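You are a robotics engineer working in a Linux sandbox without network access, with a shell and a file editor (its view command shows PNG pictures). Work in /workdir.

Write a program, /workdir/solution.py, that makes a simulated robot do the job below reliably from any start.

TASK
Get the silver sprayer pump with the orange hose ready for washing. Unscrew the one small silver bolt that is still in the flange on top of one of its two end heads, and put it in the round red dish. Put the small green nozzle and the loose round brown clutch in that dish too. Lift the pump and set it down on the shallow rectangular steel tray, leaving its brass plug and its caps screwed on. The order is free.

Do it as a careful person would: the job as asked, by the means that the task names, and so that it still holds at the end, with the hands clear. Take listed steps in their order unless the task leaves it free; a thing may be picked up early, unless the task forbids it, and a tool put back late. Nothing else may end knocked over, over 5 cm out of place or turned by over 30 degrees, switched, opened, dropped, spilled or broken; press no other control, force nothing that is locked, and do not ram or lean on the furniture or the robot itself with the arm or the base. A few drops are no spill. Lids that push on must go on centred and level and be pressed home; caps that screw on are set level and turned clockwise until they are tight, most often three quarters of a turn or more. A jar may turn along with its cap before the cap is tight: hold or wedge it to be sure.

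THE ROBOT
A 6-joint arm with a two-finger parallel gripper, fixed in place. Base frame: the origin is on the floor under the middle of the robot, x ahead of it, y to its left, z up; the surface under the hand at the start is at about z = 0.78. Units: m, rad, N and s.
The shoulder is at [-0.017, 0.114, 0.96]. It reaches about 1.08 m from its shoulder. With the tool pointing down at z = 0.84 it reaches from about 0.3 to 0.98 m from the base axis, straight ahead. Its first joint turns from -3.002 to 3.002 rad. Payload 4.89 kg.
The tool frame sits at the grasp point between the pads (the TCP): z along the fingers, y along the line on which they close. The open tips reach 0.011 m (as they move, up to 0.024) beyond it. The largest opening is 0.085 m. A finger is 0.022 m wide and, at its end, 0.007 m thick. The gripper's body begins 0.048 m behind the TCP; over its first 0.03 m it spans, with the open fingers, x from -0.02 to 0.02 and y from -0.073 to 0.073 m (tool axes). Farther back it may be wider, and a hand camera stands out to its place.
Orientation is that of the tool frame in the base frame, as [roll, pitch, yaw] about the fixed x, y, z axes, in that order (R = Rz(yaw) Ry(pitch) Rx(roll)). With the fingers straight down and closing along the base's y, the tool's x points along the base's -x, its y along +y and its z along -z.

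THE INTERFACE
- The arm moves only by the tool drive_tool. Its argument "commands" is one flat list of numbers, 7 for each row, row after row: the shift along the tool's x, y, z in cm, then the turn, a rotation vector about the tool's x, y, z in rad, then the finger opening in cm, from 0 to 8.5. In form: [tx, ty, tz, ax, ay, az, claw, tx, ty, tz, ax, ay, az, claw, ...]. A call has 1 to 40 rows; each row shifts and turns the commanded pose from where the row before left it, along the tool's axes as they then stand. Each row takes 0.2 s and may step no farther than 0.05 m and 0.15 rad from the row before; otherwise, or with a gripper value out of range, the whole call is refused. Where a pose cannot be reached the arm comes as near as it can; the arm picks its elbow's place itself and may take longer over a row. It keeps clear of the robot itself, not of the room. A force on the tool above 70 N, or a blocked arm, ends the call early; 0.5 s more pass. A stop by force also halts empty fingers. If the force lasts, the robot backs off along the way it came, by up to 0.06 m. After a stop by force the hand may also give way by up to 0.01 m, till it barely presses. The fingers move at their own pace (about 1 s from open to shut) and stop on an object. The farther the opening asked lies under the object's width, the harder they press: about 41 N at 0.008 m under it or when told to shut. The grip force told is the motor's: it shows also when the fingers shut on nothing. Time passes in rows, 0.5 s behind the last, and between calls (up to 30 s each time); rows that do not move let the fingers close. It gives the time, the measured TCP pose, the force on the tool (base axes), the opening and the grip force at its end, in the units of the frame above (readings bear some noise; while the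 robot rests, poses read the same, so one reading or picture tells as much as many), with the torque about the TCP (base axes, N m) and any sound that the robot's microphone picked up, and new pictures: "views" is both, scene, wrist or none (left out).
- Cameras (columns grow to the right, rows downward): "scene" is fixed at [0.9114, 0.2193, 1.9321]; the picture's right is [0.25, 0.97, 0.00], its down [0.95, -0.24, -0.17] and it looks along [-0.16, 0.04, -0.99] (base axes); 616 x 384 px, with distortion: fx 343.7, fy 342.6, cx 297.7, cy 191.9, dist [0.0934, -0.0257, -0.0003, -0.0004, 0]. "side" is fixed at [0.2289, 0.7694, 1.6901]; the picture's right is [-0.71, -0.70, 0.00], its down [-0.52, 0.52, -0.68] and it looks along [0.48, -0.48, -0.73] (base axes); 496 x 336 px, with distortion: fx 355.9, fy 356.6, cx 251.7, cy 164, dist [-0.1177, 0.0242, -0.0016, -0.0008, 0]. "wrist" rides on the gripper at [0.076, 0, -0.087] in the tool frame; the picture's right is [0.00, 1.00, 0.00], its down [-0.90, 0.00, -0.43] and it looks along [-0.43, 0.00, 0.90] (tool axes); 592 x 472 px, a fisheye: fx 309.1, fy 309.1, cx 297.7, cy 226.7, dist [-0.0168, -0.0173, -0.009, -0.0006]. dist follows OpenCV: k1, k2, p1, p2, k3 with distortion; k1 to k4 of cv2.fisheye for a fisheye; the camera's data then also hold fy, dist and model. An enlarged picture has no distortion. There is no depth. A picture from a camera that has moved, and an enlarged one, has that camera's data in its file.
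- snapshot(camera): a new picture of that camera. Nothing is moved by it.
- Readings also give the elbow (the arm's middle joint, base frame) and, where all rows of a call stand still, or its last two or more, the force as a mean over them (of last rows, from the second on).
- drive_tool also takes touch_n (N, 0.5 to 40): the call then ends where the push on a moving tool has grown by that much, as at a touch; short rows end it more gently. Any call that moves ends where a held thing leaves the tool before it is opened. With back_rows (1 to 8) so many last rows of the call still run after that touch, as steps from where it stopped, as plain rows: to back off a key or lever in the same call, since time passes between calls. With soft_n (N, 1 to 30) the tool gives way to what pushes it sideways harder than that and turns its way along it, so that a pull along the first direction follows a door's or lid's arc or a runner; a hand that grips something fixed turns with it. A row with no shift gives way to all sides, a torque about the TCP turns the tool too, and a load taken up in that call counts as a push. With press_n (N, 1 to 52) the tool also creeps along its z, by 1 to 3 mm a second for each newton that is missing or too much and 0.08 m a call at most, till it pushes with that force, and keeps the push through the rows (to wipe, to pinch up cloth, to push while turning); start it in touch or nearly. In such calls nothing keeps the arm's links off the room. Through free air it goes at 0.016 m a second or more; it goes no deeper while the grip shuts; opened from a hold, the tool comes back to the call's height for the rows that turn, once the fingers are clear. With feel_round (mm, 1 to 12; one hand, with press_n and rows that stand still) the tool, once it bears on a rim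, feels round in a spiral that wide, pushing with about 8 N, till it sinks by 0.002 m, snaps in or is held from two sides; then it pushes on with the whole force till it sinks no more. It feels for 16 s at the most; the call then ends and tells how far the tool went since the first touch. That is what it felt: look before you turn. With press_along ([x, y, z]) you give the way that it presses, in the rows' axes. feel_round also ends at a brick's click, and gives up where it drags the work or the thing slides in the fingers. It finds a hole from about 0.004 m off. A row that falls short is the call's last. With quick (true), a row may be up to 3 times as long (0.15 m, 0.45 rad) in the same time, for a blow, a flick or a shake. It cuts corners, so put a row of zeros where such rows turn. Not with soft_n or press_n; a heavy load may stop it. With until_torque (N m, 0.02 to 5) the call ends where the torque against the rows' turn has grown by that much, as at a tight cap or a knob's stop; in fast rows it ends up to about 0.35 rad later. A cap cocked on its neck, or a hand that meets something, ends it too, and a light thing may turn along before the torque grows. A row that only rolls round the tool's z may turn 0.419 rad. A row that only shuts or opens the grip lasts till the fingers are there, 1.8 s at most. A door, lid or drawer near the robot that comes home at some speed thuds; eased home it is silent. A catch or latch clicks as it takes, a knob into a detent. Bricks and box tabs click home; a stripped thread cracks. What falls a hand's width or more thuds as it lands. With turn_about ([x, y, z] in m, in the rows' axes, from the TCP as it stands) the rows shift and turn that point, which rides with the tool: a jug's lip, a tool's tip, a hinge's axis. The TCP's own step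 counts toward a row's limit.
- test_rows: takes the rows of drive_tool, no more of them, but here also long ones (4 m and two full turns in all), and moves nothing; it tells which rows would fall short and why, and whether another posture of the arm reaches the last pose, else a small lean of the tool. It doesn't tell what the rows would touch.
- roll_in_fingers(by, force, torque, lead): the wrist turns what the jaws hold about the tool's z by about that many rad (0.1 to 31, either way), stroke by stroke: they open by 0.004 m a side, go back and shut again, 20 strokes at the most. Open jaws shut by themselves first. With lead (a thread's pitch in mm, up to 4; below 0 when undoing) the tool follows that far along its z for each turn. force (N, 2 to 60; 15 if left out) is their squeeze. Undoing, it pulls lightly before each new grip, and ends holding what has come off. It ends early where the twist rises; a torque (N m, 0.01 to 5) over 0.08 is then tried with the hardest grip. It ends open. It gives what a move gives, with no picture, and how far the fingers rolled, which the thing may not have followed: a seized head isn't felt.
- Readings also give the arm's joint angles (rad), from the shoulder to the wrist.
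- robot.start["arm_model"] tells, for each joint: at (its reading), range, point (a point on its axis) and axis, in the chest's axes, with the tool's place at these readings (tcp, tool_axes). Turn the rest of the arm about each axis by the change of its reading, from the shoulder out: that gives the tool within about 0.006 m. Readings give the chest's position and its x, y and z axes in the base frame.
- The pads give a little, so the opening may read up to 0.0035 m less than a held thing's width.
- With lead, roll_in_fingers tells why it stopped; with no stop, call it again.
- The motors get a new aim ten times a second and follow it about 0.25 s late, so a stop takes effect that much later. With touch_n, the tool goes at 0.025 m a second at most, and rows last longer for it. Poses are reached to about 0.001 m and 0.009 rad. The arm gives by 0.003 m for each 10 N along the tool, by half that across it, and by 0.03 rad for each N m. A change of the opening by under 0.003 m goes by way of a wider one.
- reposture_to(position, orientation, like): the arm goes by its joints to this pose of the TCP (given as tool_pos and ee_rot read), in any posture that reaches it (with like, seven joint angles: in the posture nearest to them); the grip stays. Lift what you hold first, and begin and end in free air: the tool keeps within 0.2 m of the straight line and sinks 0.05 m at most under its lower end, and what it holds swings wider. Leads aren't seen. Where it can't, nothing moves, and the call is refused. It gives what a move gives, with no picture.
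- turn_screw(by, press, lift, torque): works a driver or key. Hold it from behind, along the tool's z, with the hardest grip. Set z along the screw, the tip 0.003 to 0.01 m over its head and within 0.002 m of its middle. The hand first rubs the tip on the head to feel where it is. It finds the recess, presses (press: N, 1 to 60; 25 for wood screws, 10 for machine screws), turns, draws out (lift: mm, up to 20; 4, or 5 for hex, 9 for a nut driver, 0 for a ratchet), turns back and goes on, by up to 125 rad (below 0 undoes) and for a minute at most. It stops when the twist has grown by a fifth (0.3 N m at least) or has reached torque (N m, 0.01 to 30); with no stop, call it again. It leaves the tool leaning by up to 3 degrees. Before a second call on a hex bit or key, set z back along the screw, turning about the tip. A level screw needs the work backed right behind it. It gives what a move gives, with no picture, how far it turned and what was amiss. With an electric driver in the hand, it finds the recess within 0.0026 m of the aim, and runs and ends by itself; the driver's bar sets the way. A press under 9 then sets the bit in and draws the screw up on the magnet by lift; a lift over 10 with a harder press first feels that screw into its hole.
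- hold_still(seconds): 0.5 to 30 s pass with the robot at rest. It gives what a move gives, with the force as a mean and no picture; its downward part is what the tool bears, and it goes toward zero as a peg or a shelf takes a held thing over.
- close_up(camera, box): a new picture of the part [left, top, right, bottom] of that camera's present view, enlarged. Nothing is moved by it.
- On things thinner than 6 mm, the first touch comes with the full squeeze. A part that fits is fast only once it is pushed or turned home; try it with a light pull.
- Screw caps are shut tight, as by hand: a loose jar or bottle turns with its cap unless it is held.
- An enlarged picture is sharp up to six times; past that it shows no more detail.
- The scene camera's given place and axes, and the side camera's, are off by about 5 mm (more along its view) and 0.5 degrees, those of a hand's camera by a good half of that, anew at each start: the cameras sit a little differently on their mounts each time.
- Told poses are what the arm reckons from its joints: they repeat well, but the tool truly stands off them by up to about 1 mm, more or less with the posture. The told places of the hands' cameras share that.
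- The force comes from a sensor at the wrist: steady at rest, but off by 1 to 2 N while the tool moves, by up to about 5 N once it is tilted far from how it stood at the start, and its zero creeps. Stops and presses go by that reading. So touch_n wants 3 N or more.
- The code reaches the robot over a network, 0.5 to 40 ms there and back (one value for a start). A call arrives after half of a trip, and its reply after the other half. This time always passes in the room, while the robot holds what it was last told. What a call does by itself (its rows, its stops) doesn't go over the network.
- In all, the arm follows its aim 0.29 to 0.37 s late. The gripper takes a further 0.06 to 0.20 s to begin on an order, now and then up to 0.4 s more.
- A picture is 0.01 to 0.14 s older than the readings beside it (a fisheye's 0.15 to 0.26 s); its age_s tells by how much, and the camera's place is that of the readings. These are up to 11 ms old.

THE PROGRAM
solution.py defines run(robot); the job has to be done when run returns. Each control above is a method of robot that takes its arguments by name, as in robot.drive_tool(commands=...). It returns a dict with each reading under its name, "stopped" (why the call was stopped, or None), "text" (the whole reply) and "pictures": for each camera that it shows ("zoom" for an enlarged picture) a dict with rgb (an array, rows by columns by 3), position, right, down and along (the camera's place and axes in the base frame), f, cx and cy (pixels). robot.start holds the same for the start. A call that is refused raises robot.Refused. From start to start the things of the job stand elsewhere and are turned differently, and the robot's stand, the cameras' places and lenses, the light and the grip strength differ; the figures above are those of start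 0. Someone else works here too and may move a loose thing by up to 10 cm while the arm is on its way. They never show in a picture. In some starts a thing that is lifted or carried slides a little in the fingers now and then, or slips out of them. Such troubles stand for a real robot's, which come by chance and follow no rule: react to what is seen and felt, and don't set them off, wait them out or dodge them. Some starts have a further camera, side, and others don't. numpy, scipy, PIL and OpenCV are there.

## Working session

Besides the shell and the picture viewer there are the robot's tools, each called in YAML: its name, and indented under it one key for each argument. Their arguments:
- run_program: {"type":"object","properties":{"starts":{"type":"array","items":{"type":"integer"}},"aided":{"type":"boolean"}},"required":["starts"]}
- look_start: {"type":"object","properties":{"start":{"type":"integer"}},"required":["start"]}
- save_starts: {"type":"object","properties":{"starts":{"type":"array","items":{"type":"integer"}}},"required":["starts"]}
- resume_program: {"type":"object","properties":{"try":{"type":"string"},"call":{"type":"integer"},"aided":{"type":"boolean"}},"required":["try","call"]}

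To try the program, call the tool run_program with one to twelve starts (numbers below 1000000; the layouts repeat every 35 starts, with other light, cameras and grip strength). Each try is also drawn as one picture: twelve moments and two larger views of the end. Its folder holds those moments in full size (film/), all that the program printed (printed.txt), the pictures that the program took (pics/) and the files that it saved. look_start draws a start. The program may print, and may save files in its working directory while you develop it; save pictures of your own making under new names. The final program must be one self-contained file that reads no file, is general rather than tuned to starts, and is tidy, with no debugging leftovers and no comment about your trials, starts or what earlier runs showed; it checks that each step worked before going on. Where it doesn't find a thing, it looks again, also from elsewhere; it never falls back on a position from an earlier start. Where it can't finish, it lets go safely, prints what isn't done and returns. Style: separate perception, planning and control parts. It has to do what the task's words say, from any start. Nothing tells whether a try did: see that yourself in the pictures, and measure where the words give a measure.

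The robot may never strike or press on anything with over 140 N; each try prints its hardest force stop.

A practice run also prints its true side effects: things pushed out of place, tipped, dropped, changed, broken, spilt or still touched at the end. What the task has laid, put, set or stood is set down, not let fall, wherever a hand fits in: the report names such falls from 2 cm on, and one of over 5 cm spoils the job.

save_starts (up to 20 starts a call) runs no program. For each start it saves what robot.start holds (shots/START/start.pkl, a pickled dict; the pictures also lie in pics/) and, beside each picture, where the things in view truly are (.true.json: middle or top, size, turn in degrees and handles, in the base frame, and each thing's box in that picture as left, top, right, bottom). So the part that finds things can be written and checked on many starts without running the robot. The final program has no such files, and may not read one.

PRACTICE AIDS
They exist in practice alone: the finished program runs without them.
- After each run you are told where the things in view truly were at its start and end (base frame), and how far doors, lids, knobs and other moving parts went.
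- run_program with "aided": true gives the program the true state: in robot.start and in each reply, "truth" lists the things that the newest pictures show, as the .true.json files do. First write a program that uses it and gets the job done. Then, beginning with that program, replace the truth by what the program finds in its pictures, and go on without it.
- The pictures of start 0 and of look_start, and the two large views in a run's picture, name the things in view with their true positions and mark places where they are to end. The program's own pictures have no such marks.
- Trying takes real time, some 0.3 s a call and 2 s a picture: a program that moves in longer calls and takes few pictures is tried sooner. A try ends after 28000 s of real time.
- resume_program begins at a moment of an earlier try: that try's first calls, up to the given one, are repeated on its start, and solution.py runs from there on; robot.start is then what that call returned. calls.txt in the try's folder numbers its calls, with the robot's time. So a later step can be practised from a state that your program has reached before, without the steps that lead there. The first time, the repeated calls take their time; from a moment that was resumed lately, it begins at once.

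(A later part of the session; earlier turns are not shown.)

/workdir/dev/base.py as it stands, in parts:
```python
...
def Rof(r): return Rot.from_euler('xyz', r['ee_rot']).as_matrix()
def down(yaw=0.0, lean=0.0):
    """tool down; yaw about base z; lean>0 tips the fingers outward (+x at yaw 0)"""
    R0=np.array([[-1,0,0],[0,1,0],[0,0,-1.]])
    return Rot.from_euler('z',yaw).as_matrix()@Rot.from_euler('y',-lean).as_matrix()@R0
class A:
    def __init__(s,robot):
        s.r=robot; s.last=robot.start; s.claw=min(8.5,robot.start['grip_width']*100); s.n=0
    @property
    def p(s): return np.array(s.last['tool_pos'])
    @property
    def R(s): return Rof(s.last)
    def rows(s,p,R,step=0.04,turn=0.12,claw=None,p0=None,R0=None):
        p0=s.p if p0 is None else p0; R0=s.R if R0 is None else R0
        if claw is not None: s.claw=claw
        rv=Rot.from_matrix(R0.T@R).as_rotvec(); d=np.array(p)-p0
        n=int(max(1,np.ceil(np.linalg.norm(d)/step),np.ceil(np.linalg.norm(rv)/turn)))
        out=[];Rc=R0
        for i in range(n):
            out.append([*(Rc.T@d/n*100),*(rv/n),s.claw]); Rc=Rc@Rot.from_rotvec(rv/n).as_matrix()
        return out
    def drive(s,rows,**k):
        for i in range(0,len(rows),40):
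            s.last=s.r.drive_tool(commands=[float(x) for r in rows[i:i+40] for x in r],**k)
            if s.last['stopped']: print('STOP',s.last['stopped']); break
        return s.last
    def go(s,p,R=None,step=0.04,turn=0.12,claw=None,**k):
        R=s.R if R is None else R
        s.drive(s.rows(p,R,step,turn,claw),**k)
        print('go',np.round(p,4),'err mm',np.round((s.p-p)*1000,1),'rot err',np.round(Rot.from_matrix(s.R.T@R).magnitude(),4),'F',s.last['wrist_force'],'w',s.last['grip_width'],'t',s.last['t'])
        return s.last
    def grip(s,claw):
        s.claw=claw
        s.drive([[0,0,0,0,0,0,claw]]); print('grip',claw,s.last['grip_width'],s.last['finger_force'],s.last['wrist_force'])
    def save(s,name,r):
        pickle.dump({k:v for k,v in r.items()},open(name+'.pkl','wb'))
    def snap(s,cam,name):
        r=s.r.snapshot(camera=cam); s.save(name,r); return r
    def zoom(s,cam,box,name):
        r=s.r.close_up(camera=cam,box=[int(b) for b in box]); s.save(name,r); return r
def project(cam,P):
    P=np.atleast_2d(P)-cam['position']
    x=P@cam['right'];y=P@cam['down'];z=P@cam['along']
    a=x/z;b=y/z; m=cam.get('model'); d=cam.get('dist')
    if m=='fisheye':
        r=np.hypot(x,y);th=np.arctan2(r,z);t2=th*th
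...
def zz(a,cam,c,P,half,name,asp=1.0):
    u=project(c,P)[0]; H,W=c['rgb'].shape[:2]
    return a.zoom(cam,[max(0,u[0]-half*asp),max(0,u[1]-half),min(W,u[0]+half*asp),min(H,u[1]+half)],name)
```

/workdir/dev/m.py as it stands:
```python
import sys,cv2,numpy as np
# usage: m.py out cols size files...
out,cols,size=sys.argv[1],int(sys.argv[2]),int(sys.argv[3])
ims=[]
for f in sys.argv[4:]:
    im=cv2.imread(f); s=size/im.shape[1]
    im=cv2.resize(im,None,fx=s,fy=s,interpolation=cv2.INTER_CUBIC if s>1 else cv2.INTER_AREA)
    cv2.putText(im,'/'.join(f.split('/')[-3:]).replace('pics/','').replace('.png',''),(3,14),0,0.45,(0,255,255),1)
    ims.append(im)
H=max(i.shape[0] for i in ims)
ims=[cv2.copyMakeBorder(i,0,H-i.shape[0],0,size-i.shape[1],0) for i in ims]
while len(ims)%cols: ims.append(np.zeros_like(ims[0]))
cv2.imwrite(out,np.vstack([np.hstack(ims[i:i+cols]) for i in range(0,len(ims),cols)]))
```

run_program:
  starts: [0]

```text
start 0: the program ran to its end; ended at 50 s after 54 calls; force stops 0; side effects: none; picture: runs/004_start0/film.png
truly, at the start (base frame, m): red tank lid middle [0.989, 0.058, 0.794], turned 54.0 degrees; sprayer pump middle [0.77, 0.525, 0.825], turned -82.0 degrees; steel parts tray middle [0.45, 0.28, 0.791], turned -90.0 degrees; loose clutch middle [0.646, 0.37, 0.785], turned -90.0 degrees; short T-spanner middle [0.544, 0.56, 0.786], turned 18.0 degrees; clutch drum middle [0.693, 0.514, 0.825], turned to 0.0 degrees (shut 0.0, open 360.0); clutch rotor middle [0.425, 0.725, 0.84], turned to -0.0 degrees (shut 0.0, open 360.0); stripped engine middle [0.451, 0.747, 0.844], turned -90.0 degrees
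truly, at the end (base frame, m): red tank lid middle [0.989, 0.058, 0.794], turned 54.0 degrees; sprayer pump middle [0.77, 0.525, 0.825], turned -82.0 degrees; steel parts tray middle [0.45, 0.28, 0.791], turned -90.0 degrees; loose clutch middle [0.646, 0.37, 0.785], turned -90.0 degrees; 14 mm hexagon screw middle [0.949, 0.054, 0.788], turned 97.0 degrees; 20 mm hexagon screw middle [0.954, 0.065, 0.788], turned -56.0 degrees; plunger seal middle [0.95, 0.084, 0.787], turned 54.0 degrees; long socket screw middle [0.967, 0.038, 0.788], turned -67.0 degrees; stubby screw middle [0.959, 0.021, 0.789], turned -96.0 degrees; head bolt middle [0.98, 0.016, 0.789], turned 37.0 degrees; thick rusty nut middle [0.989, 0.058, 0.787], turned 54.0 degrees; long socket screw middle [0.992, 0.094, 0.788], turned -23.0 degrees; 3 mm T-handle hex key middle [0.822, 0.02, 0.787], turned -98.0 degrees; valve seat middle [1.008, 0.057, 0.789], turned 54.0 degrees; head bolt middle [0.998, 0.019, 0.789], turned 96.0 degrees; M6 nut middle [1.013, 0.031, 0.787], turned 64.0 degrees
truly, parts that move: clutch drum turns from 0 (shut) to 360 (open) degrees: 0 at the start, 0 to 0 on the way, 0 at the end; clutch rotor turns from 0 (shut) to 360 (open) degrees: -0 at the start, -0 to -0 on the way, 0 at the end; primer bulb slides from 0 (shut) to 6 (open) mm: -0 at the start, -0 to -0 on the way, -0 at the end; starter handle slides from 0 (shut) to 450 (open) mm: -0 at the start, -0 to -0 on the way, -0 at the end; choke lever turns from 0 (shut) to 60 (open) degrees: 0 at the start, 0 to 0 on the way, -0 at the end; clutch rotor turns from 0 (shut) to 360 (open) degrees: 0 at the start, 0 to 0 on the way, 0 at the end; clutch rotor turns from 0 (shut) to 360 (open) degrees: -0 at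 the start, -0 to -0 on the way, -0 at the end
75 0.4971 1.    ] err mm [ 0.  -0.3 -0.1] rot err 0.0 F [0.5, -0.6, 1.1] w 0.0853 t 6.5
go [0.8235 0.2873 1.0081] err mm [-0.4 -1.   1.9] rot err 0.0063 F [-1.7, 0.2, -0.4] w 0.0853 t 10.1
go [0.8235 0.2873 1.0081] err mm [-0.1  0.3  0.4] rot err 0.0052 F [-0.9, -0.3, -0.7] w 0.0853 t 11.0
   settle [-0.1  0.3  0.3]
diag [0.66702135 0.36167488 0.98978684]
go [0.8234 0.2876 1.0084] err mm [0. 0. 0.] rot err 0.0 F [-1.2, -0.2, -1.0] w 0.0853 t 13.2
go [0.667  0.3617 1.    ] err mm [0.1 0.6 0.2] rot err 0.0051 F [-0.6, -0.4, -0.3] w 0.0853 t 15.5
go [0.667  0.3617 0.9898] err mm [ 0.3  0.3 -0.6] rot err 0.0051 F [-0.7, 0.8, -0.2] w 0.0853 t 16.4
   settle [ 0.3  0.3 -0.7]
back [0.89608097 0.40882194 1.03524518]
go [0.6673 0.362  1.    ] err mm [ 0.  -1.2  0. ] rot err 0.001 F [-1.0, 0.6, 0.1] w 0.0853 t 18.7
go [0.8961 0.4088 1.0352] err mm [-53.3  -9.9  -9.7] rot err 0.321 F [-0.7, -0.3, -1.3] w 0.0853 t 21.5
go [0.8961 0.4088 1.0352] err mm [-53.4 -10.2  -9.3] rot err 0.3214 F [-0.8, 0.1, -0.6] w 0.0853 t 22.4
   settle [-53.4 -10.2  -9.3]
left [0.66571609 0.62145735 1.03524518]
go [0.8427 0.3986 1.0259] err mm [0. 0. 0.] rot err 0.0 F [-0.7, 0.1, -0.6] w 0.0853 t 24.6
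go [0.6657 0.6215 1.0352] err mm [-1.7 -0.8 -0. ] rot err 0.0086 F [0.8, 0.4, 1.0] w 0.0853 t 30.1
go [0.6657 0.6215 1.0352] err mm [ 0.2 -0.1 -0.3] rot err 0.0073 F [1.2, 0.0, 0.7] w 0.0853 t 31.0
   settle [ 0.3 -0.1 -0.3]
top [0.85800193 0.53458296 1.03795689]
go [0.666  0.6214 1.0349] err mm [0. 0. 0.] rot err 0.0 F [0.6, -0.2, 0.9] w 0.0853 t 33.2
go [0.858  0.5346 1.038 ] err mm [-108.1   46.7   -1.8] rot err 0.5513 F [0.6, 0.6, 0.1] w 0.0853 t 35.0
go [0.858  0.5346 1.038 ] err mm [-105.    44.    -2.4] rot err 0.5313 F [1.1, 0.7, 1.0] w 0.0853 t 35.9
   settle [-105.2   44.2   -2.3]
tray [0.45339093 0.28       0.99412838]
go [0.7528 0.5788 1.0357] err mm [0. 0. 0.] rot err 0.0 F [0.9, 0.6, 1.1] w 0.0853 t 38.1
go [0.4534 0.28   1.    ] err mm [-1.1  0.5 -0.7] rot err 0.0055 F [-0.9, -0.2, -0.7] w 0.0853 t 41.3
go [0.4534 0.28   0.9941] err mm [0.4 0.2 0.2] rot err 0.0047 F [-0.4, -0.5, 0.0] w 0.0853 t 42.2
   settle [0.3 0.2 0.1]
dish [0.91411107 0.058      0.89445157]
go [0.4537 0.2802 1.    ] err mm [ 0.   0.  -0.4] rot err 0.0 F [-0.3, -0.5, -0.4] w 0.0853 t 44.3
go [0.9141 0.058  1.    ] err mm [1.1 1.5 1.9] rot err 0.0065 F [0.7, 0.2, 1.2] w 0.0853 t 47.7
go [0.9141 0.058  0.8945] err mm [ 1.   1.4 -0.5] rot err 0.0083 F [0.6, 0.1, 0.8] w 0.0853 t 49.0
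   settle [ 1.   1.4 -0.2]
```

```bash
cd /workdir; P=runs/004_start0/pics; ls $P | grep zoom.png; python3 dev/m.py v/a.png 3 620 $(ls $P/*zoom.png | head -9);  python3 dev/m.py v/b.png 3 620 $(ls $P/*zoom.png | tail -n +10)
```

```text
007_zoom.png
008_zoom.png
009_zoom.png
016_zoom.png
017_zoom.png
024_zoom.png
025_zoom.png
032_zoom.png
033_zoom.png
040_zoom.png
047_zoom.png
048_zoom.png
055_zoom.png
062_zoom.png
```

View /workdir/v/a.png

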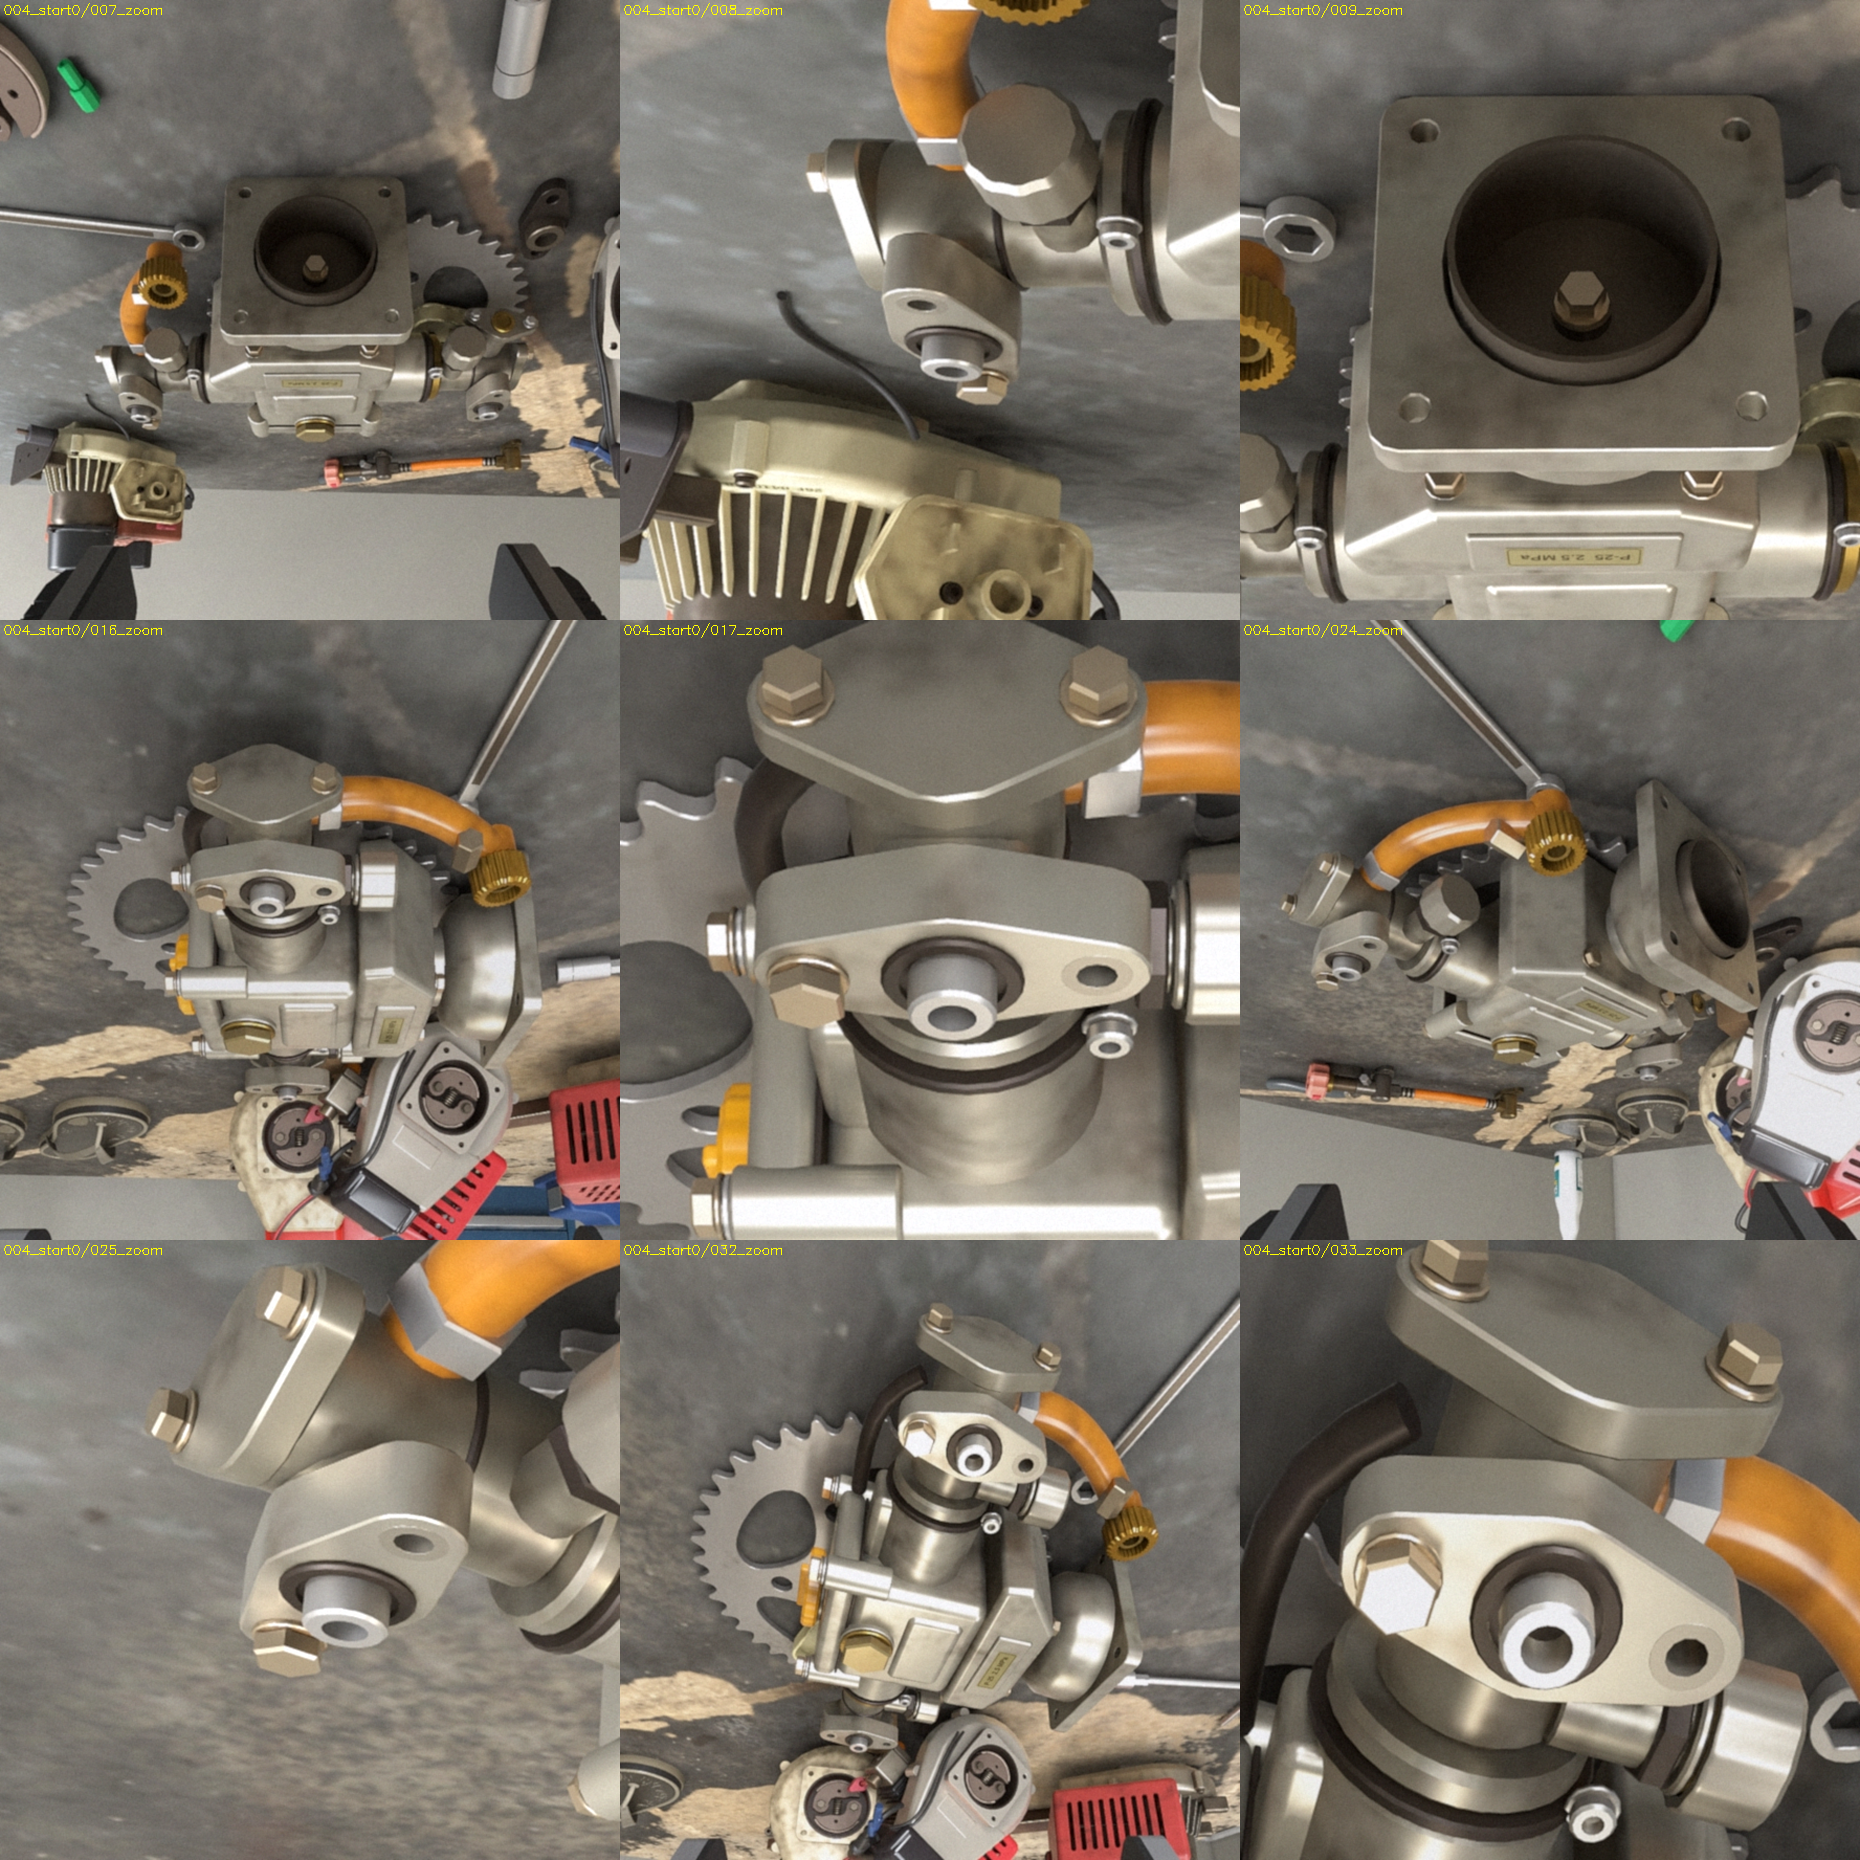

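View /workdir/v/b.png

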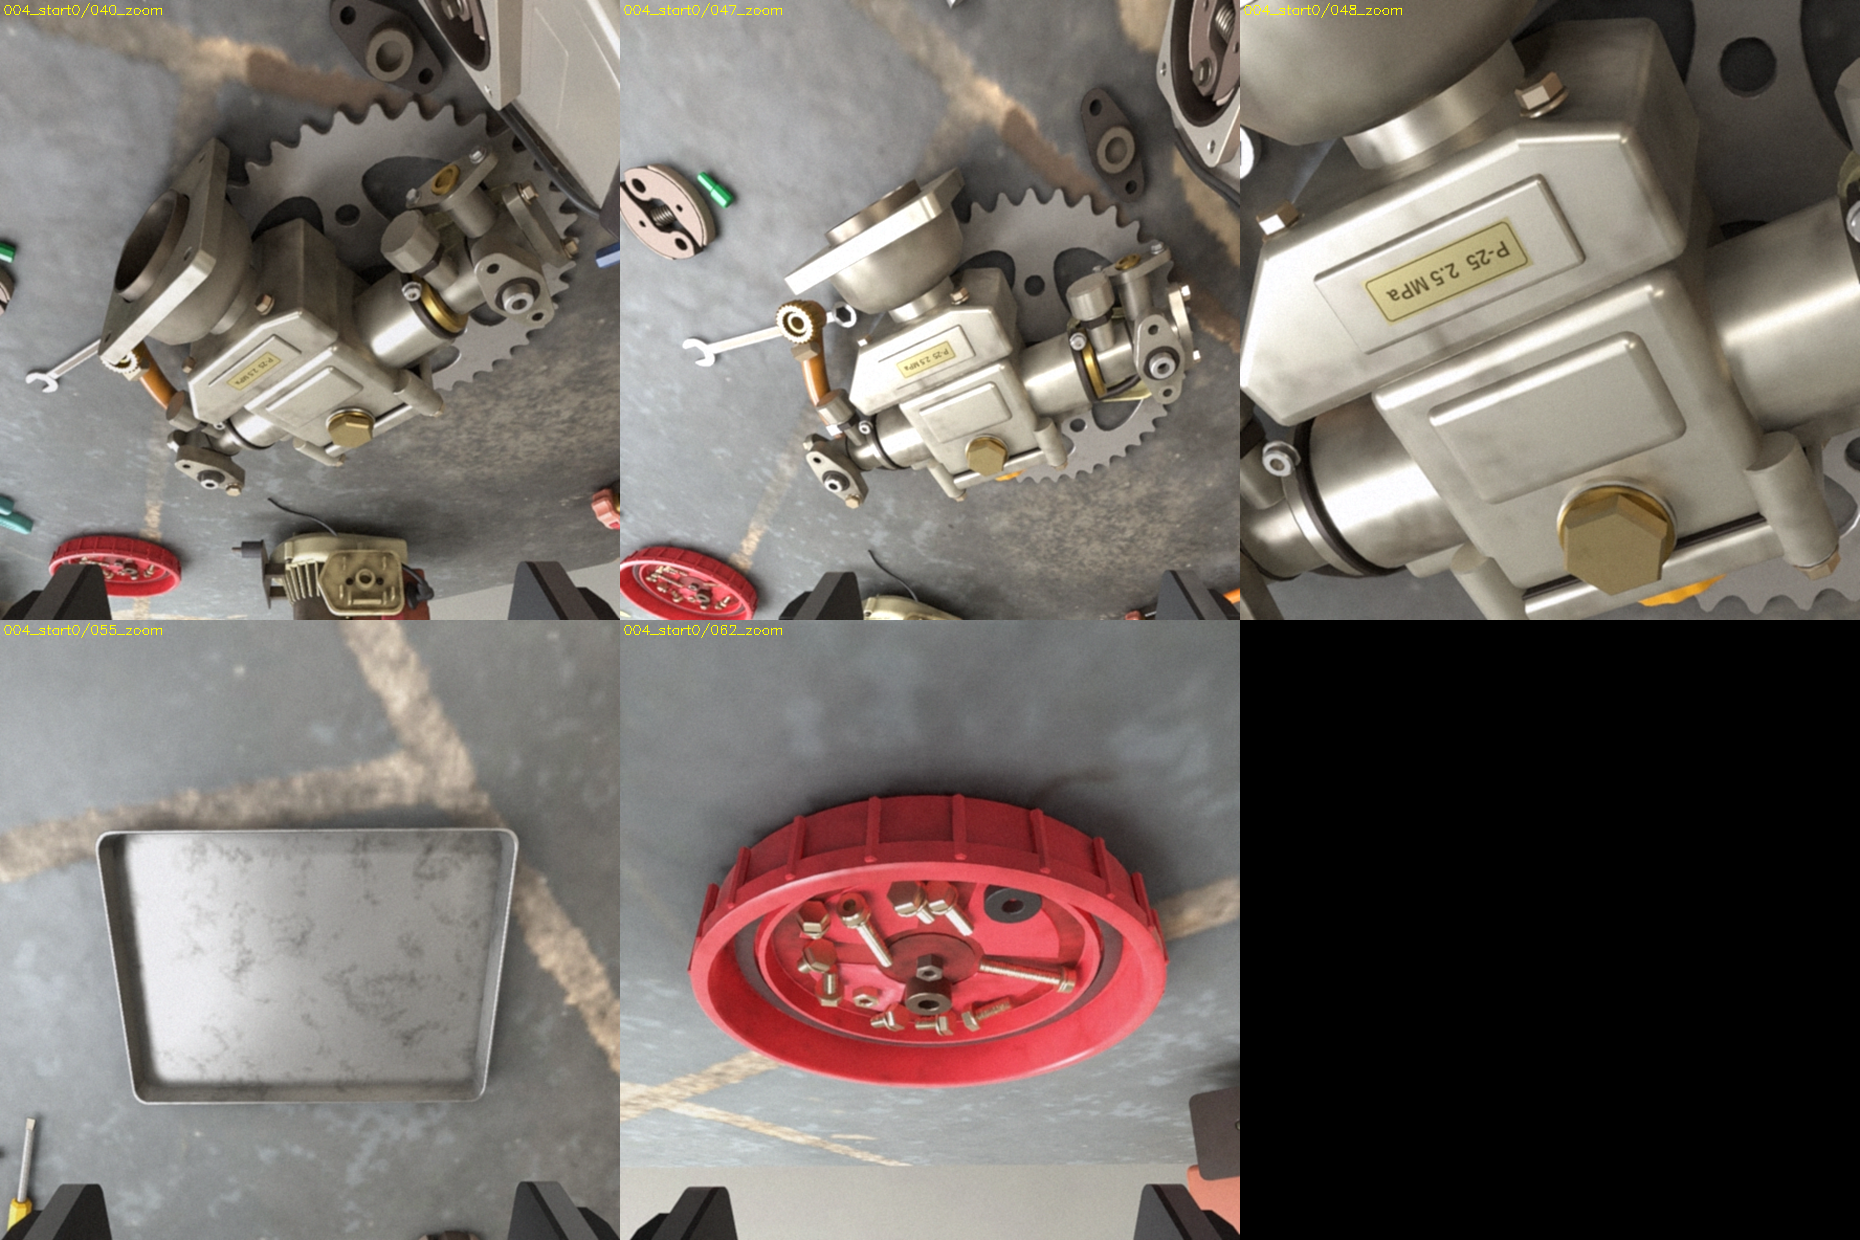

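```bash
cd /workdir; cat > dev/e3.py <<'E'
def run(robot):
    a=A(robot)
    print([t for t in robot.start['truth']][:2] if isinstance(robot.start['truth'],list) else robot.start['truth'])
    def probe(dz=0.03,n=3,step=0.001):
        z0=a.p[2]
        k=min(40,int(dz/step))
        a.drive([[0,0,dz/k*100,0,0,0,a.claw]]*k,touch_n=n)
        print('  probe',a.claw,a.p,a.last['wrist_force'],a.last['grip_width'],a.last['t'])
    a.go([0.55,0.38,0.9],down(0))
    for claw in [8.5,7,6,5,4,3,2,1.5,1,0]:
        a.grip(claw)
        a.go([0.56,0.40,0.81],down(0))
        probe(0.03)
        if claw in (8.5,0): print(a.last['text'])
        a.go([0.56,0.40,0.82],down(0))
    # chaining
    for i in range(6):
        a.drive([[0,0,0.02,0,0,0,0]]); print('small step',a.p,a.last['ee_rot'])
    for i in range(6):
        a.drive([[0,0,0,0,0,0,0]]); print('zero step',a.p,a.last['ee_rot'])
    for i in range(4):
        a.go([0.56,0.40,0.85],down(0))
    O=np.array([0.805,0.5305,0]);u=np.array([0.990,0.139,0]);v=np.array([-0.139,0.990,0]);Z=np.array([0,0,1.])
    a.go([0.56,0.40,0.95],down(0))
    R=down(0.14+np.pi/2)
    for name,(uu,vv) in dict(bolt=(0.0215,-0.1216),spig=(0,-0.1216),hole=(-0.0215,-0.1216)).items():
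        P=O+u*uu+v*vv
        a.go(P+Z*0.92,R); a.go(P+Z*0.895,R);a.go(P+Z*0.895,R); print(name); probe(0.03); a.go(P+Z*0.92,R)
    for name,(uu,vv) in dict(case=(-0.005,0),gear=(-0.04,0),cyl=(0,-0.058),neck=(-0.068,0)).items():
        P=O+u*uu+v*vv
        R=down(0.14+(np.pi/2 if name!='cyl' else 0))
        a.go(P+Z*0.92,R); a.go(P+Z*0.895,R); print(name); probe(0.04); a.go(P+Z*0.92,R)
E
cat dev/base.py dev/e3.py > solution.py
```

```text
(no output)
```

run_program:
  starts: [0]
  aided: true

```text
start 0: the program ran to its end; ended at 135 s after 89 calls; force stops 0; side effects: none; picture: runs/005_start0/film.png
truly, at the start (base frame, m): red tank lid middle [0.989, 0.058, 0.794], turned 54.0 degrees; sprayer pump middle [0.77, 0.525, 0.825], turned -82.0 degrees; steel parts tray middle [0.45, 0.28, 0.791], turned -90.0 degrees; loose clutch middle [0.646, 0.37, 0.785], turned -90.0 degrees; short T-spanner middle [0.544, 0.56, 0.786], turned 18.0 degrees; clutch drum middle [0.693, 0.514, 0.825], turned to 0.0 degrees (shut 0.0, open 360.0); clutch rotor middle [0.425, 0.725, 0.84], turned to -0.0 degrees (shut 0.0, open 360.0); stripped engine middle [0.451, 0.747, 0.844], turned -90.0 degrees
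truly, at the end (base frame, m): green nozzle middle [0.644, 0.41, 0.784], turned -158.0 degrees; red tank lid middle [0.989, 0.058, 0.794], turned 54.0 degrees; sprayer pump middle [0.77, 0.525, 0.825], turned -82.0 degrees; steel parts tray middle [0.45, 0.28, 0.791], turned -90.0 degrees; loose clutch middle [0.646, 0.37, 0.785], turned -90.0 degrees; drain plug middle [0.822, 0.532, 0.865], turned -82.0 degrees; clutch drum middle [0.693, 0.514, 0.825], turned to -0.0 degrees (shut 0.0, open 360.0); grease cup middle [0.749, 0.617, 0.833], turned 98.0 degrees; grease cup middle [0.775, 0.431, 0.833], turned 98.0 degrees; oil cap middle [0.856, 0.537, 0.829], turned -82.0 degrees; chain sprocket middle [0.81, 0.568, 0.782], turned -90.0 degrees; head bolt middle [0.843, 0.413, 0.853], turned -82.0 degrees; air filter cover middle [0.811, 0.628, 0.791], turned -100.0 degrees; valve cover middle [0.693, 0.643, 0.787], turned -70.0 degrees; clutch rotor middle [0.661, 0.685, 0.846], turned to 0.0 degrees (shut 0.0, open 360.0); 10 mm spanner middle [0.729, 0.382, 0.783], turned -92.0 degrees
truly, parts that move: clutch drum turns from 0 (shut) to 360 (open) degrees: 0 at the start, 0 to 0 on the way, -0 at the end; clutch rotor turns from 0 (shut) to 360 (open) degrees: -0 at the start, -0 to -0 on the way, 0 at the end; primer bulb slides from 0 (shut) to 6 (open) mm: -0 at the start, -0 to -0 on the way, -0 at the end; choke lever turns from 0 (shut) to 60 (open) degrees: 0 at the start, 0 to 0 on the way, 0 at the end; starter handle slides from 0 (shut) to 450 (open) mm: -0 at the start, -0 to -0 on the way, -0 at the end
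0.1, 0.1] w 0.0 t 96.5
go [0.8006 0.4071 0.895 ] err mm [ 0.6 -0.2  0.2] rot err 0.0054 F [0.0, 0.1, 0.0] w 0.0 t 97.5
hole
STOP stopped in row 18: the force on the tool changed by as much as was asked; the commanded pose now lies on the row's line, as far along as the tool got
  probe 0 [0.8005 0.4078 0.8799] [-0.5, 0.1, 0.4] 0.0 101.5
go [0.8006 0.4071 0.92  ] err mm [ 0.5 -0.6 -0.1] rot err 0.0038 F [-0.7, 0.1, -0.9] w 0.0 t 102.7
go [0.8    0.5298 0.92  ] err mm [ -0.6 -10.6  -0.1] rot err 0.0099 F [0.2, 0.3, 0.1] w 0.0 t 104.3
go [0.8    0.5298 0.895 ] err mm [-2.1 -1.5  0. ] rot err 0.0054 F [-0.3, 1.0, -0.4] w 0.0 t 105.4
case
STOP stopped in row 12: the force on the tool changed by as much as was asked; the commanded pose now lies on the row's line, as far along as the tool got
  probe 0 [0.7986 0.5294 0.8865] [-1.1, 0.3, 0.3] 0.0 108.3
go [0.8    0.5298 0.92  ] err mm [ -1.5  -1.3 -22.8] rot err 0.006 F [0.4, -0.1, -0.1] w 0.0 t 109.2
go [0.7654 0.5249 0.92  ] err mm [-0.2 -0.1  0.5] rot err 0.007 F [-0.1, 0.5, -0.1] w 0.0 t 110.4
go [0.7654 0.5249 0.895 ] err mm [-0.1  0.1 -0.8] rot err 0.0068 F [0.0, 0.5, -0.8] w 0.0 t 111.3
gear
STOP stopped in row 13: the force on the tool changed by as much as was asked; the commanded pose now lies on the row's line, as far along as the tool got
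  probe 0 [0.7654 0.525  0.8848] [-0.4, 0.8, 0.6] 0.0 114.5
go [0.7654 0.5249 0.92  ] err mm [-0.2  0.2 -0.3] rot err 0.0051 F [-0.2, 0.2, -0.5] w 0.0 t 115.4
go [0.8131 0.4731 0.92  ] err mm [ 0.2  0.4 -0.5] rot err 0.0025 F [-0.2, 0.2, 0.3] w 0.0 t 119.0
go [0.8131 0.4731 0.895 ] err mm [-0.1 -1.   0.5] rot err 0.003 F [-0.3, 0.7, 0.1] w 0.0 t 119.9
cyl
STOP stopped in row 27: the force on the tool changed by as much as was asked; the commanded pose now lies on the row's line, as far along as the tool got
  probe 0 [0.813  0.4726 0.8728] [0.3, 0.8, 0.2] 0.0 125.8
go [0.8131 0.4731 0.92  ] err mm [ 0.1 -0.4 -0.8] rot err 0.0086 F [-0.6, 0.3, -0.4] w 0.0 t 126.9
go [0.7377 0.521  0.92  ] err mm [-0.7 -0.1  0. ] rot err 0.0072 F [-0.4, 0.6, 0.0] w 0.0 t 130.4
go [0.7377 0.521  0.895 ] err mm [ 0.5  0.3 -0.2] rot err 0.0064 F [-0.4, 0.6, 0.4] w 0.0 t 131.3
neck
STOP stopped in row 11: the force on the tool changed by as much as was asked; the commanded pose now lies on the row's line, as far along as the tool got
  probe 0 [0.7385 0.5215 0.8868] [-0.1, 0.7, 0.9] 0.0 134.0
go [0.7377 0.521  0.92  ] err mm [-0.4 -0.4  0. ] rot err 0.0056 F [-0.4, 0.6, -0.3] w 0.0 t 135.0
```

```bash
cd /workdir; cat $(ls -d runs/* | tail -1)/printed.txt | grep -v '^go .0.56 0.4  0.8[12]' | cut -c1-220
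```

```text
[{'name': 'red tank lid', 'centre': [0.989, 0.058, 0.794], 'size': [0.16, 0.158, 0.028], 'yaw': 54.0, 'tilt': 0, 'foot_top_z': [0.78, 0.808]}, {'name': 'sprayer pump', 'centre': [0.77, 0.525, 0.825], 'size': [0.294, 0.17
go [0.55 0.38 0.9 ] err mm [0.1 0.1 0.3] rot err 0.0022 F [0.1, 0.3, 0.5] w 0.0853 t 2.2
grip 8.5 0.0853 0.0 [-0.6, 0.1, -0.2]
STOP stopped in row 22: the force on the tool changed by as much as was asked; the commanded pose now lies on the row's line, as far along as the tool got
  probe 8.5 [0.5606 0.4006 0.7908] [-0.7, 0.1, 0.4] 0.0853 9.4
t: 9.4
tool_pos: [0.5606, 0.4006, 0.7908]
ee_rot: [-3.141, 0.0, -3.141]
wrist_force: [-0.7, 0.1, 0.4]
moment: [0.01, -0.1, 0.0]
grip_width: 0.0853
finger_force: 0.3
joint angles: [0.464, 0.618, 0.0, 1.724, 2.342, 1.571, 0.464]
elbow: [0.2771, 0.1169, 1.3059]
joints allow a turn about the tool's z of: [2.443, -3.491]
chest position: [-0.0, 0.0002, 0.9601]
chest axes: [[1.0, 0.0, 0.0], [0.0, 1.0, 0.0], [0.0, 0.0, 1.0]]
stopped in row 22: the force on the tool changed by as much as was asked; the commanded pose now lies on the row's line, as far along as the tool got
grip 7 0.0703 0.1 [-0.5, 0.0, -0.4]
STOP stopped in row 17: the force on the tool changed by as much as was asked; the commanded pose now lies on the row's line, as far along as the tool got
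  probe 7 [0.5604 0.4    0.7961] [-0.6, 0.1, 0.2] 0.0703 16.5
grip 6 0.0605 0.0 [0.4, 0.5, -0.3]
STOP stopped in row 15: the force on the tool changed by as much as was asked; the commanded pose now lies on the row's line, as far along as the tool got
  probe 6 [0.5602 0.3998 0.7987] [0.2, 0.7, 0.5] 0.0605 22.9
grip 5 0.0504 0.1 [0.5, -0.6, -0.4]
STOP stopped in row 12: the force on the tool changed by as much as was asked; the commanded pose now lies on the row's line, as far along as the tool got
  probe 5 [0.5598 0.4002 0.8009] [-0.8, 0.5, 0.2] 0.0504 28.8
grip 4 0.0403 0.0 [-0.3, 0.0, -0.5]
STOP stopped in row 11: the force on the tool changed by as much as was asked; the commanded pose now lies on the row's line, as far along as the tool got
  probe 4 [0.5599 0.4004 0.8025] [0.1, 0.5, 0.3] 0.0403 34.9
grip 3 0.0304 0.0 [0.2, 0.4, 0.3]
STOP stopped in row 10: the force on the tool changed by as much as was asked; the commanded pose now lies on the row's line, as far along as the tool got
  probe 3 [0.5598 0.4002 0.8035] [-0.6, 0.4, 0.7] 0.0304 40.4
grip 2 0.0204 0.0 [0.1, -0.1, -0.9]
STOP stopped in row 9: the force on the tool changed by as much as was asked; the commanded pose now lies on the row's line, as far along as the tool got
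  probe 2 [0.5601 0.4002 0.804 ] [-0.2, 0.2, 0.7] 0.0204 45.6
grip 1.5 0.0151 0.1 [-0.2, 0.1, -0.4]
STOP stopped in row 8: the force on the tool changed by as much as was asked; the commanded pose now lies on the row's line, as far along as the tool got
  probe 1.5 [0.56   0.3996 0.8044] [0.0, 0.5, 0.1] 0.0151 50.8
grip 1 0.0105 0.0 [0.1, 0.2, -0.8]
STOP stopped in row 8: the force on the tool changed by as much as was asked; the commanded pose now lies on the row's line, as far along as the tool got
  probe 1 [0.5602 0.3996 0.8045] [-0.6, -0.3, 0.5] 0.0105 56.0
grip 0 0.0 29.7 [-0.3, 0.0, -0.3]
STOP stopped in row 8: the force on the tool changed by as much as was asked; the commanded pose now lies on the row's line, as far along as the tool got
  probe 0 [0.5599 0.399  0.804 ] [-0.1, 0.0, 0.2] 0.0 61.3
t: 61.3
tool_pos: [0.5599, 0.399, 0.804]
ee_rot: [3.14, -0.003, 3.138]
wrist_force: [-0.1, 0.0, 0.2]
moment: [0.01, -0.04, 0.0]
grip_width: 0.0
finger_force: 29.6
joint angles: [0.463, 0.593, 0.0, 1.723, 2.314, 1.567, 0.464]
elbow: [0.27, 0.1119, 1.3121]
joints allow a turn about the tool's z of: [2.443, -3.491]
chest position: [-0.0, 0.0002, 0.9601]
chest axes: [[1.0, 0.0, 0.0], [0.0, 1.0, 0.0], [0.0, 0.0, 1.0]]
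stopped in row 8: the force on the tool changed by as much as was asked; the commanded pose now lies on the row's line, as far along as the tool got
small step [0.5601 0.4004 0.8195] [-3.14, -0.001, -3.14]
small step [0.5601 0.4004 0.8194] [-3.14, -0.001, -3.14]
small step [0.5601 0.4004 0.8194] [-3.14, -0.001, -3.14]
small step [0.5601 0.4004 0.8195] [-3.14, -0.001, -3.14]
small step [0.5601 0.4004 0.8194] [-3.14, -0.001, -3.14]
small step [0.5599 0.4004 0.8184] [-3.14, -0.001, -3.138]
zero step [0.5598 0.4004 0.8183] [-3.14, -0.001, -3.14]
zero step [0.5598 0.4004 0.8184] [-3.14, -0.001, -3.138]
zero step [0.5599 0.4004 0.8184] [-3.14, -0.001, -3.14]
zero step [0.5598 0.4004 0.8184] [-3.14, -0.001, -3.138]
zero step [0.5598 0.4004 0.8184] [-3.14, -0.001, -3.138]
zero step [0.5599 0.4004 0.8184] [-3.14, -0.001, -3.14]
go [0.56 0.4  0.85] err mm [-0.1  0.2  0.5] rot err 0.0025 F [-0.6, 0.3, -1.0] w 0.0 t 74.3
go [0.56 0.4  0.85] err mm [ 0.   0.2 -0.3] rot err 0.0041 F [-0.9, -0.3, -0.3] w 0.0 t 75.2
go [0.56 0.4  0.85] err mm [ 0.   0.1 -0.2] rot err 0.0093 F [-0.3, 0.6, -0.3] w 0.0 t 76.1
go [0.56 0.4  0.85] err mm [0.  0.2 0.6] rot err 0.0044 F [-0.1, 0.1, -0.7] w 0.0 t 77.0
go [0.56 0.4  0.95] err mm [-0.1 -0.4 -0.6] rot err 0.0086 F [-0.2, -0.2, -0.3] w 0.0 t 78.3
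go [0.8432 0.4131 0.92  ] err mm [-0.1 -1.3 -0.9] rot err 0.0063 F [-1.0, 0.1, 0.4] w 0.0 t 82.3
go [0.8432 0.4131 0.895 ] err mm [-0.1  0.2  0. ] rot err 0.0073 F [-0.2, 0.4, 0.2] w 0.0 t 83.2
go [0.8432 0.4131 0.895 ] err mm [-0.2  0.4 -0.1] rot err 0.0052 F [-0.4, -0.3, 0.0] w 0.0 t 84.1
bolt
STOP stopped in row 14: the force on the tool changed by as much as was asked; the commanded pose now lies on the row's line, as far along as the tool got
  probe 0 [0.8431 0.4136 0.8853] [0.2, -0.4, 0.4] 0.0 87.4
go [0.8432 0.4131 0.92  ] err mm [-0.5 -0.5 -0.1] rot err 0.0086 F [-0.7, 0.4, -0.6] w 0.0 t 88.3
go [0.8219 0.4101 0.92  ] err mm [ 0.8 -0.2  0.5] rot err 0.0067 F [0.5, 0.0, 0.4] w 0.0 t 89.2
go [0.8219 0.4101 0.895 ] err mm [-0.1  0.5 -0.4] rot err 0.0054 F [0.3, 0.5, -0.2] w 0.0 t 90.2
go [0.8219 0.4101 0.895 ] err mm [-0.   0.4 -0.3] rot err 0.0054 F [-0.2, 0.9, -0.5] w 0.0 t 91.1
spig
STOP stopped in row 11: the force on the tool changed by as much as was asked; the commanded pose now lies on the row's line, as far along as the tool got
  probe 0 [0.8218 0.4105 0.8868] [0.2, 0.1, 0.9] 0.0 93.8
go [0.8219 0.4101 0.92  ] err mm [-0.3 -0.5  0.7] rot err 0.0089 F [-0.4, -0.1, 0.3] w 0.0 t 94.7
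go [0.8006 0.4071 0.92  ] err mm [-0.5 -0.2 -0.8] rot err 0.0049 F [0.0, -0.1, -0.3] w 0.0 t 95.6
go [0.8006 0.4071 0.895 ] err mm [ 0.6 -0.2  0.2] rot err 0.0054 F [-0.3, 0.1, 0.1] w 0.0 t 96.5
go [0.8006 0.4071 0.895 ] err mm [ 0.6 -0.2  0.2] rot err 0.0054 F [0.0, 0.1, 0.0] w 0.0 t 97.5
hole
STOP stopped in row 18: the force on the tool changed by as much as was asked; the commanded pose now lies on the row's line, as far along as the tool got
  probe 0 [0.8005 0.4078 0.8799] [-0.5, 0.1, 0.4] 0.0 101.5
go [0.8006 0.4071 0.92  ] err mm [ 0.5 -0.6 -0.1] rot err 0.0038 F [-0.7, 0.1, -0.9] w 0.0 t 102.7
go [0.8    0.5298 0.92  ] err mm [ -0.6 -10.6  -0.1] rot err 0.0099 F [0.2, 0.3, 0.1] w 0.0 t 104.3
go [0.8    0.5298 0.895 ] err mm [-2.1 -1.5  0. ] rot err 0.0054 F [-0.3, 1.0, -0.4] w 0.0 t 105.4
case
STOP stopped in row 12: the force on the tool changed by as much as was asked; the commanded pose now lies on the row's line, as far along as the tool got
  probe 0 [0.7986 0.5294 0.8865] [-1.1, 0.3, 0.3] 0.0 108.3
go [0.8    0.5298 0.92  ] err mm [ -1.5  -1.3 -22.8] rot err 0.006 F [0.4, -0.1, -0.1] w 0.0 t 109.2
go [0.7654 0.5249 0.92  ] err mm [-0.2 -0.1  0.5] rot err 0.007 F [-0.1, 0.5, -0.1] w 0.0 t 110.4
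go [0.7654 0.5249 0.895 ] err mm [-0.1  0.1 -0.8] rot err 0.0068 F [0.0, 0.5, -0.8] w 0.0 t 111.3
gear
STOP stopped in row 13: the force on the tool changed by as much as was asked; the commanded pose now lies on the row's line, as far along as the tool got
  probe 0 [0.7654 0.525  0.8848] [-0.4, 0.8, 0.6] 0.0 114.5
go [0.7654 0.5249 0.92  ] err mm [-0.2  0.2 -0.3] rot err 0.0051 F [-0.2, 0.2, -0.5] w 0.0 t 115.4
go [0.8131 0.4731 0.92  ] err mm [ 0.2  0.4 -0.5] rot err 0.0025 F [-0.2, 0.2, 0.3] w 0.0 t 119.0
go [0.8131 0.4731 0.895 ] err mm [-0.1 -1.   0.5] rot err 0.003 F [-0.3, 0.7, 0.1] w 0.0 t 119.9
cyl
STOP stopped in row 27: the force on the tool changed by as much as was asked; the commanded pose now lies on the row's line, as far along as the tool got
  probe 0 [0.813  0.4726 0.8728] [0.3, 0.8, 0.2] 0.0 125.8
go [0.8131 0.4731 0.92  ] err mm [ 0.1 -0.4 -0.8] rot err 0.0086 F [-0.6, 0.3, -0.4] w 0.0 t 126.9
go [0.7377 0.521  0.92  ] err mm [-0.7 -0.1  0. ] rot err 0.0072 F [-0.4, 0.6, 0.0] w 0.0 t 130.4
go [0.7377 0.521  0.895 ] err mm [ 0.5  0.3 -0.2] rot err 0.0064 F [-0.4, 0.6, 0.4] w 0.0 t 131.3
neck
STOP stopped in row 11: the force on the tool changed by as much as was asked; the commanded pose now lies on the row's line, as far along as the tool got
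  probe 0 [0.7385 0.5215 0.8868] [-0.1, 0.7, 0.9] 0.0 134.0
go [0.7377 0.521  0.92  ] err mm [-0.4 -0.4  0. ] rot err 0.0056 F [-0.4, 0.6, -0.3] w 0.0 t 135.0
```

```bash
cd /workdir; python3 - <<'E'
s=open('dev/base.py').read()
a=s.index('class A:'); b=s.index('    def save(')
new='''class A:
    def __init__(s,robot):
        s.r=robot; s.last=robot.start; s.claw=min(8.5,max(0,robot.start['grip_width']*100)); s.sync()
    def sync(s): s.cp=s.p; s.cR=s.R
    @property
    def p(s): return np.array(s.last['tool_pos'])
    @property
    def R(s): return Rof(s.last)
    def rows(s,p,R,step=0.04,turn=0.12,claw=None,p0=None,R0=None):
        p0=s.cp if p0 is None else p0; R0=s.cR if R0 is None else R0
        if claw is not None: s.claw=claw
        rv=Rot.from_matrix(R0.T@R).as_rotvec(); d=np.array(p)-p0
        n=int(max(1,np.ceil(np.linalg.norm(d)/step),np.ceil(np.linalg.norm(rv)/turn)))
        out=[];Rc=R0
        for i in range(n):
            out.append([*(Rc.T@d/n*100),*(rv/n),s.claw]); Rc=Rc@Rot.from_rotvec(rv/n).as_matrix()
        return out
    def drive(s,rows,**k):
        for i in range(0,len(rows),40):
            s.last=s.r.drive_tool(commands=[float(x) for r in rows[i:i+40] for x in r],**k)
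            for r in rows[i:i+40]:
                s.cp=s.cp+s.cR@np.array(r[:3])/100; s.cR=s.cR@Rot.from_rotvec(r[3:6]).as_matrix()
            if s.last['stopped'] or 'short' in s.last['text']:
                print('STOP',s.last['text'].split('chest axes')[1].split('\\n',1)[-1][:300]); s.sync(); break
        return s.last
    def st(s):
        l=s.last
        return 'p %s yaw %.3f F %s M %s w %s g %s t %s'%(l['tool_pos'],l['ee_rot'][2],l['wrist_force'],l['moment'],l['grip_width'],l['finger_force'],l['t'])+(' '+s.extra() if s.extra() else '')
    def extra(s):
        return ' | '.join(x for x in s.last['text'].split('chest axes')[-1].split('\\n')[1:])
    def go(s,p,R=None,step=0.04,turn=0.12,claw=None,quiet=False,**k):
        R=s.cR if R is None else R
        s.drive(s.rows(p,R,step,turn,claw),**k)
        if not quiet: print('go err',np.round((s.p-p)*1000,1),np.round(Rot.from_matrix(s.R.T@R).magnitude(),4),s.st())
        return s.last
    def grip(s,claw):
        s.claw=claw
        s.drive([[0,0,0,0,0,0,claw]]); print('grip',claw,s.st())
    def truth(s,name,near=None):
        T=[t for t in s.last['truth'] if t['name']==name]
        if near is not None: T.sort(key=lambda t:np.linalg.norm(np.array(t['centre'])-near))
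        return T[0] if T else None
'''
open('dev/base.py','w').write(s[:a]+new+s[b:])
E
cat > dev/e4.py <<'E'
Z=np.array([0,0,1.])
def run(robot):
    a=A(robot)
    O=np.array([0.805,0.5305,0]);u=np.array([0.990,0.139,0]);v=np.array([-0.139,0.990,0])
    B=O+u*0.0215-v*0.1216
    def look(n):
        r=a.snap('wrist','s'); a.last=dict(a.last,truth=r['truth'])
        zz(a,'wrist',r['pictures']['wrist'],B+Z*0.858,55,'z')
        print('  ',a.truth('head bolt',B+Z*0.85),a.truth('sprayer pump'))
    R=down(0.14-np.pi/6)
    a.go(B+Z*0.95,R,claw=1.8)
    a.go(B+Z*0.90,R); look(0)
    a.go(B+Z*0.8812,R,step=0.003,touch_n=4); look(1)
    for i in range(4):
        a.last=robot.roll_in_fingers(by=-1.0 if i==0 else -6,force=30,lead=-1); a.sync(); print(a.st()); look(2)
E
cat dev/base.py dev/e4.py > solution.py
```

```text
(no output)
```

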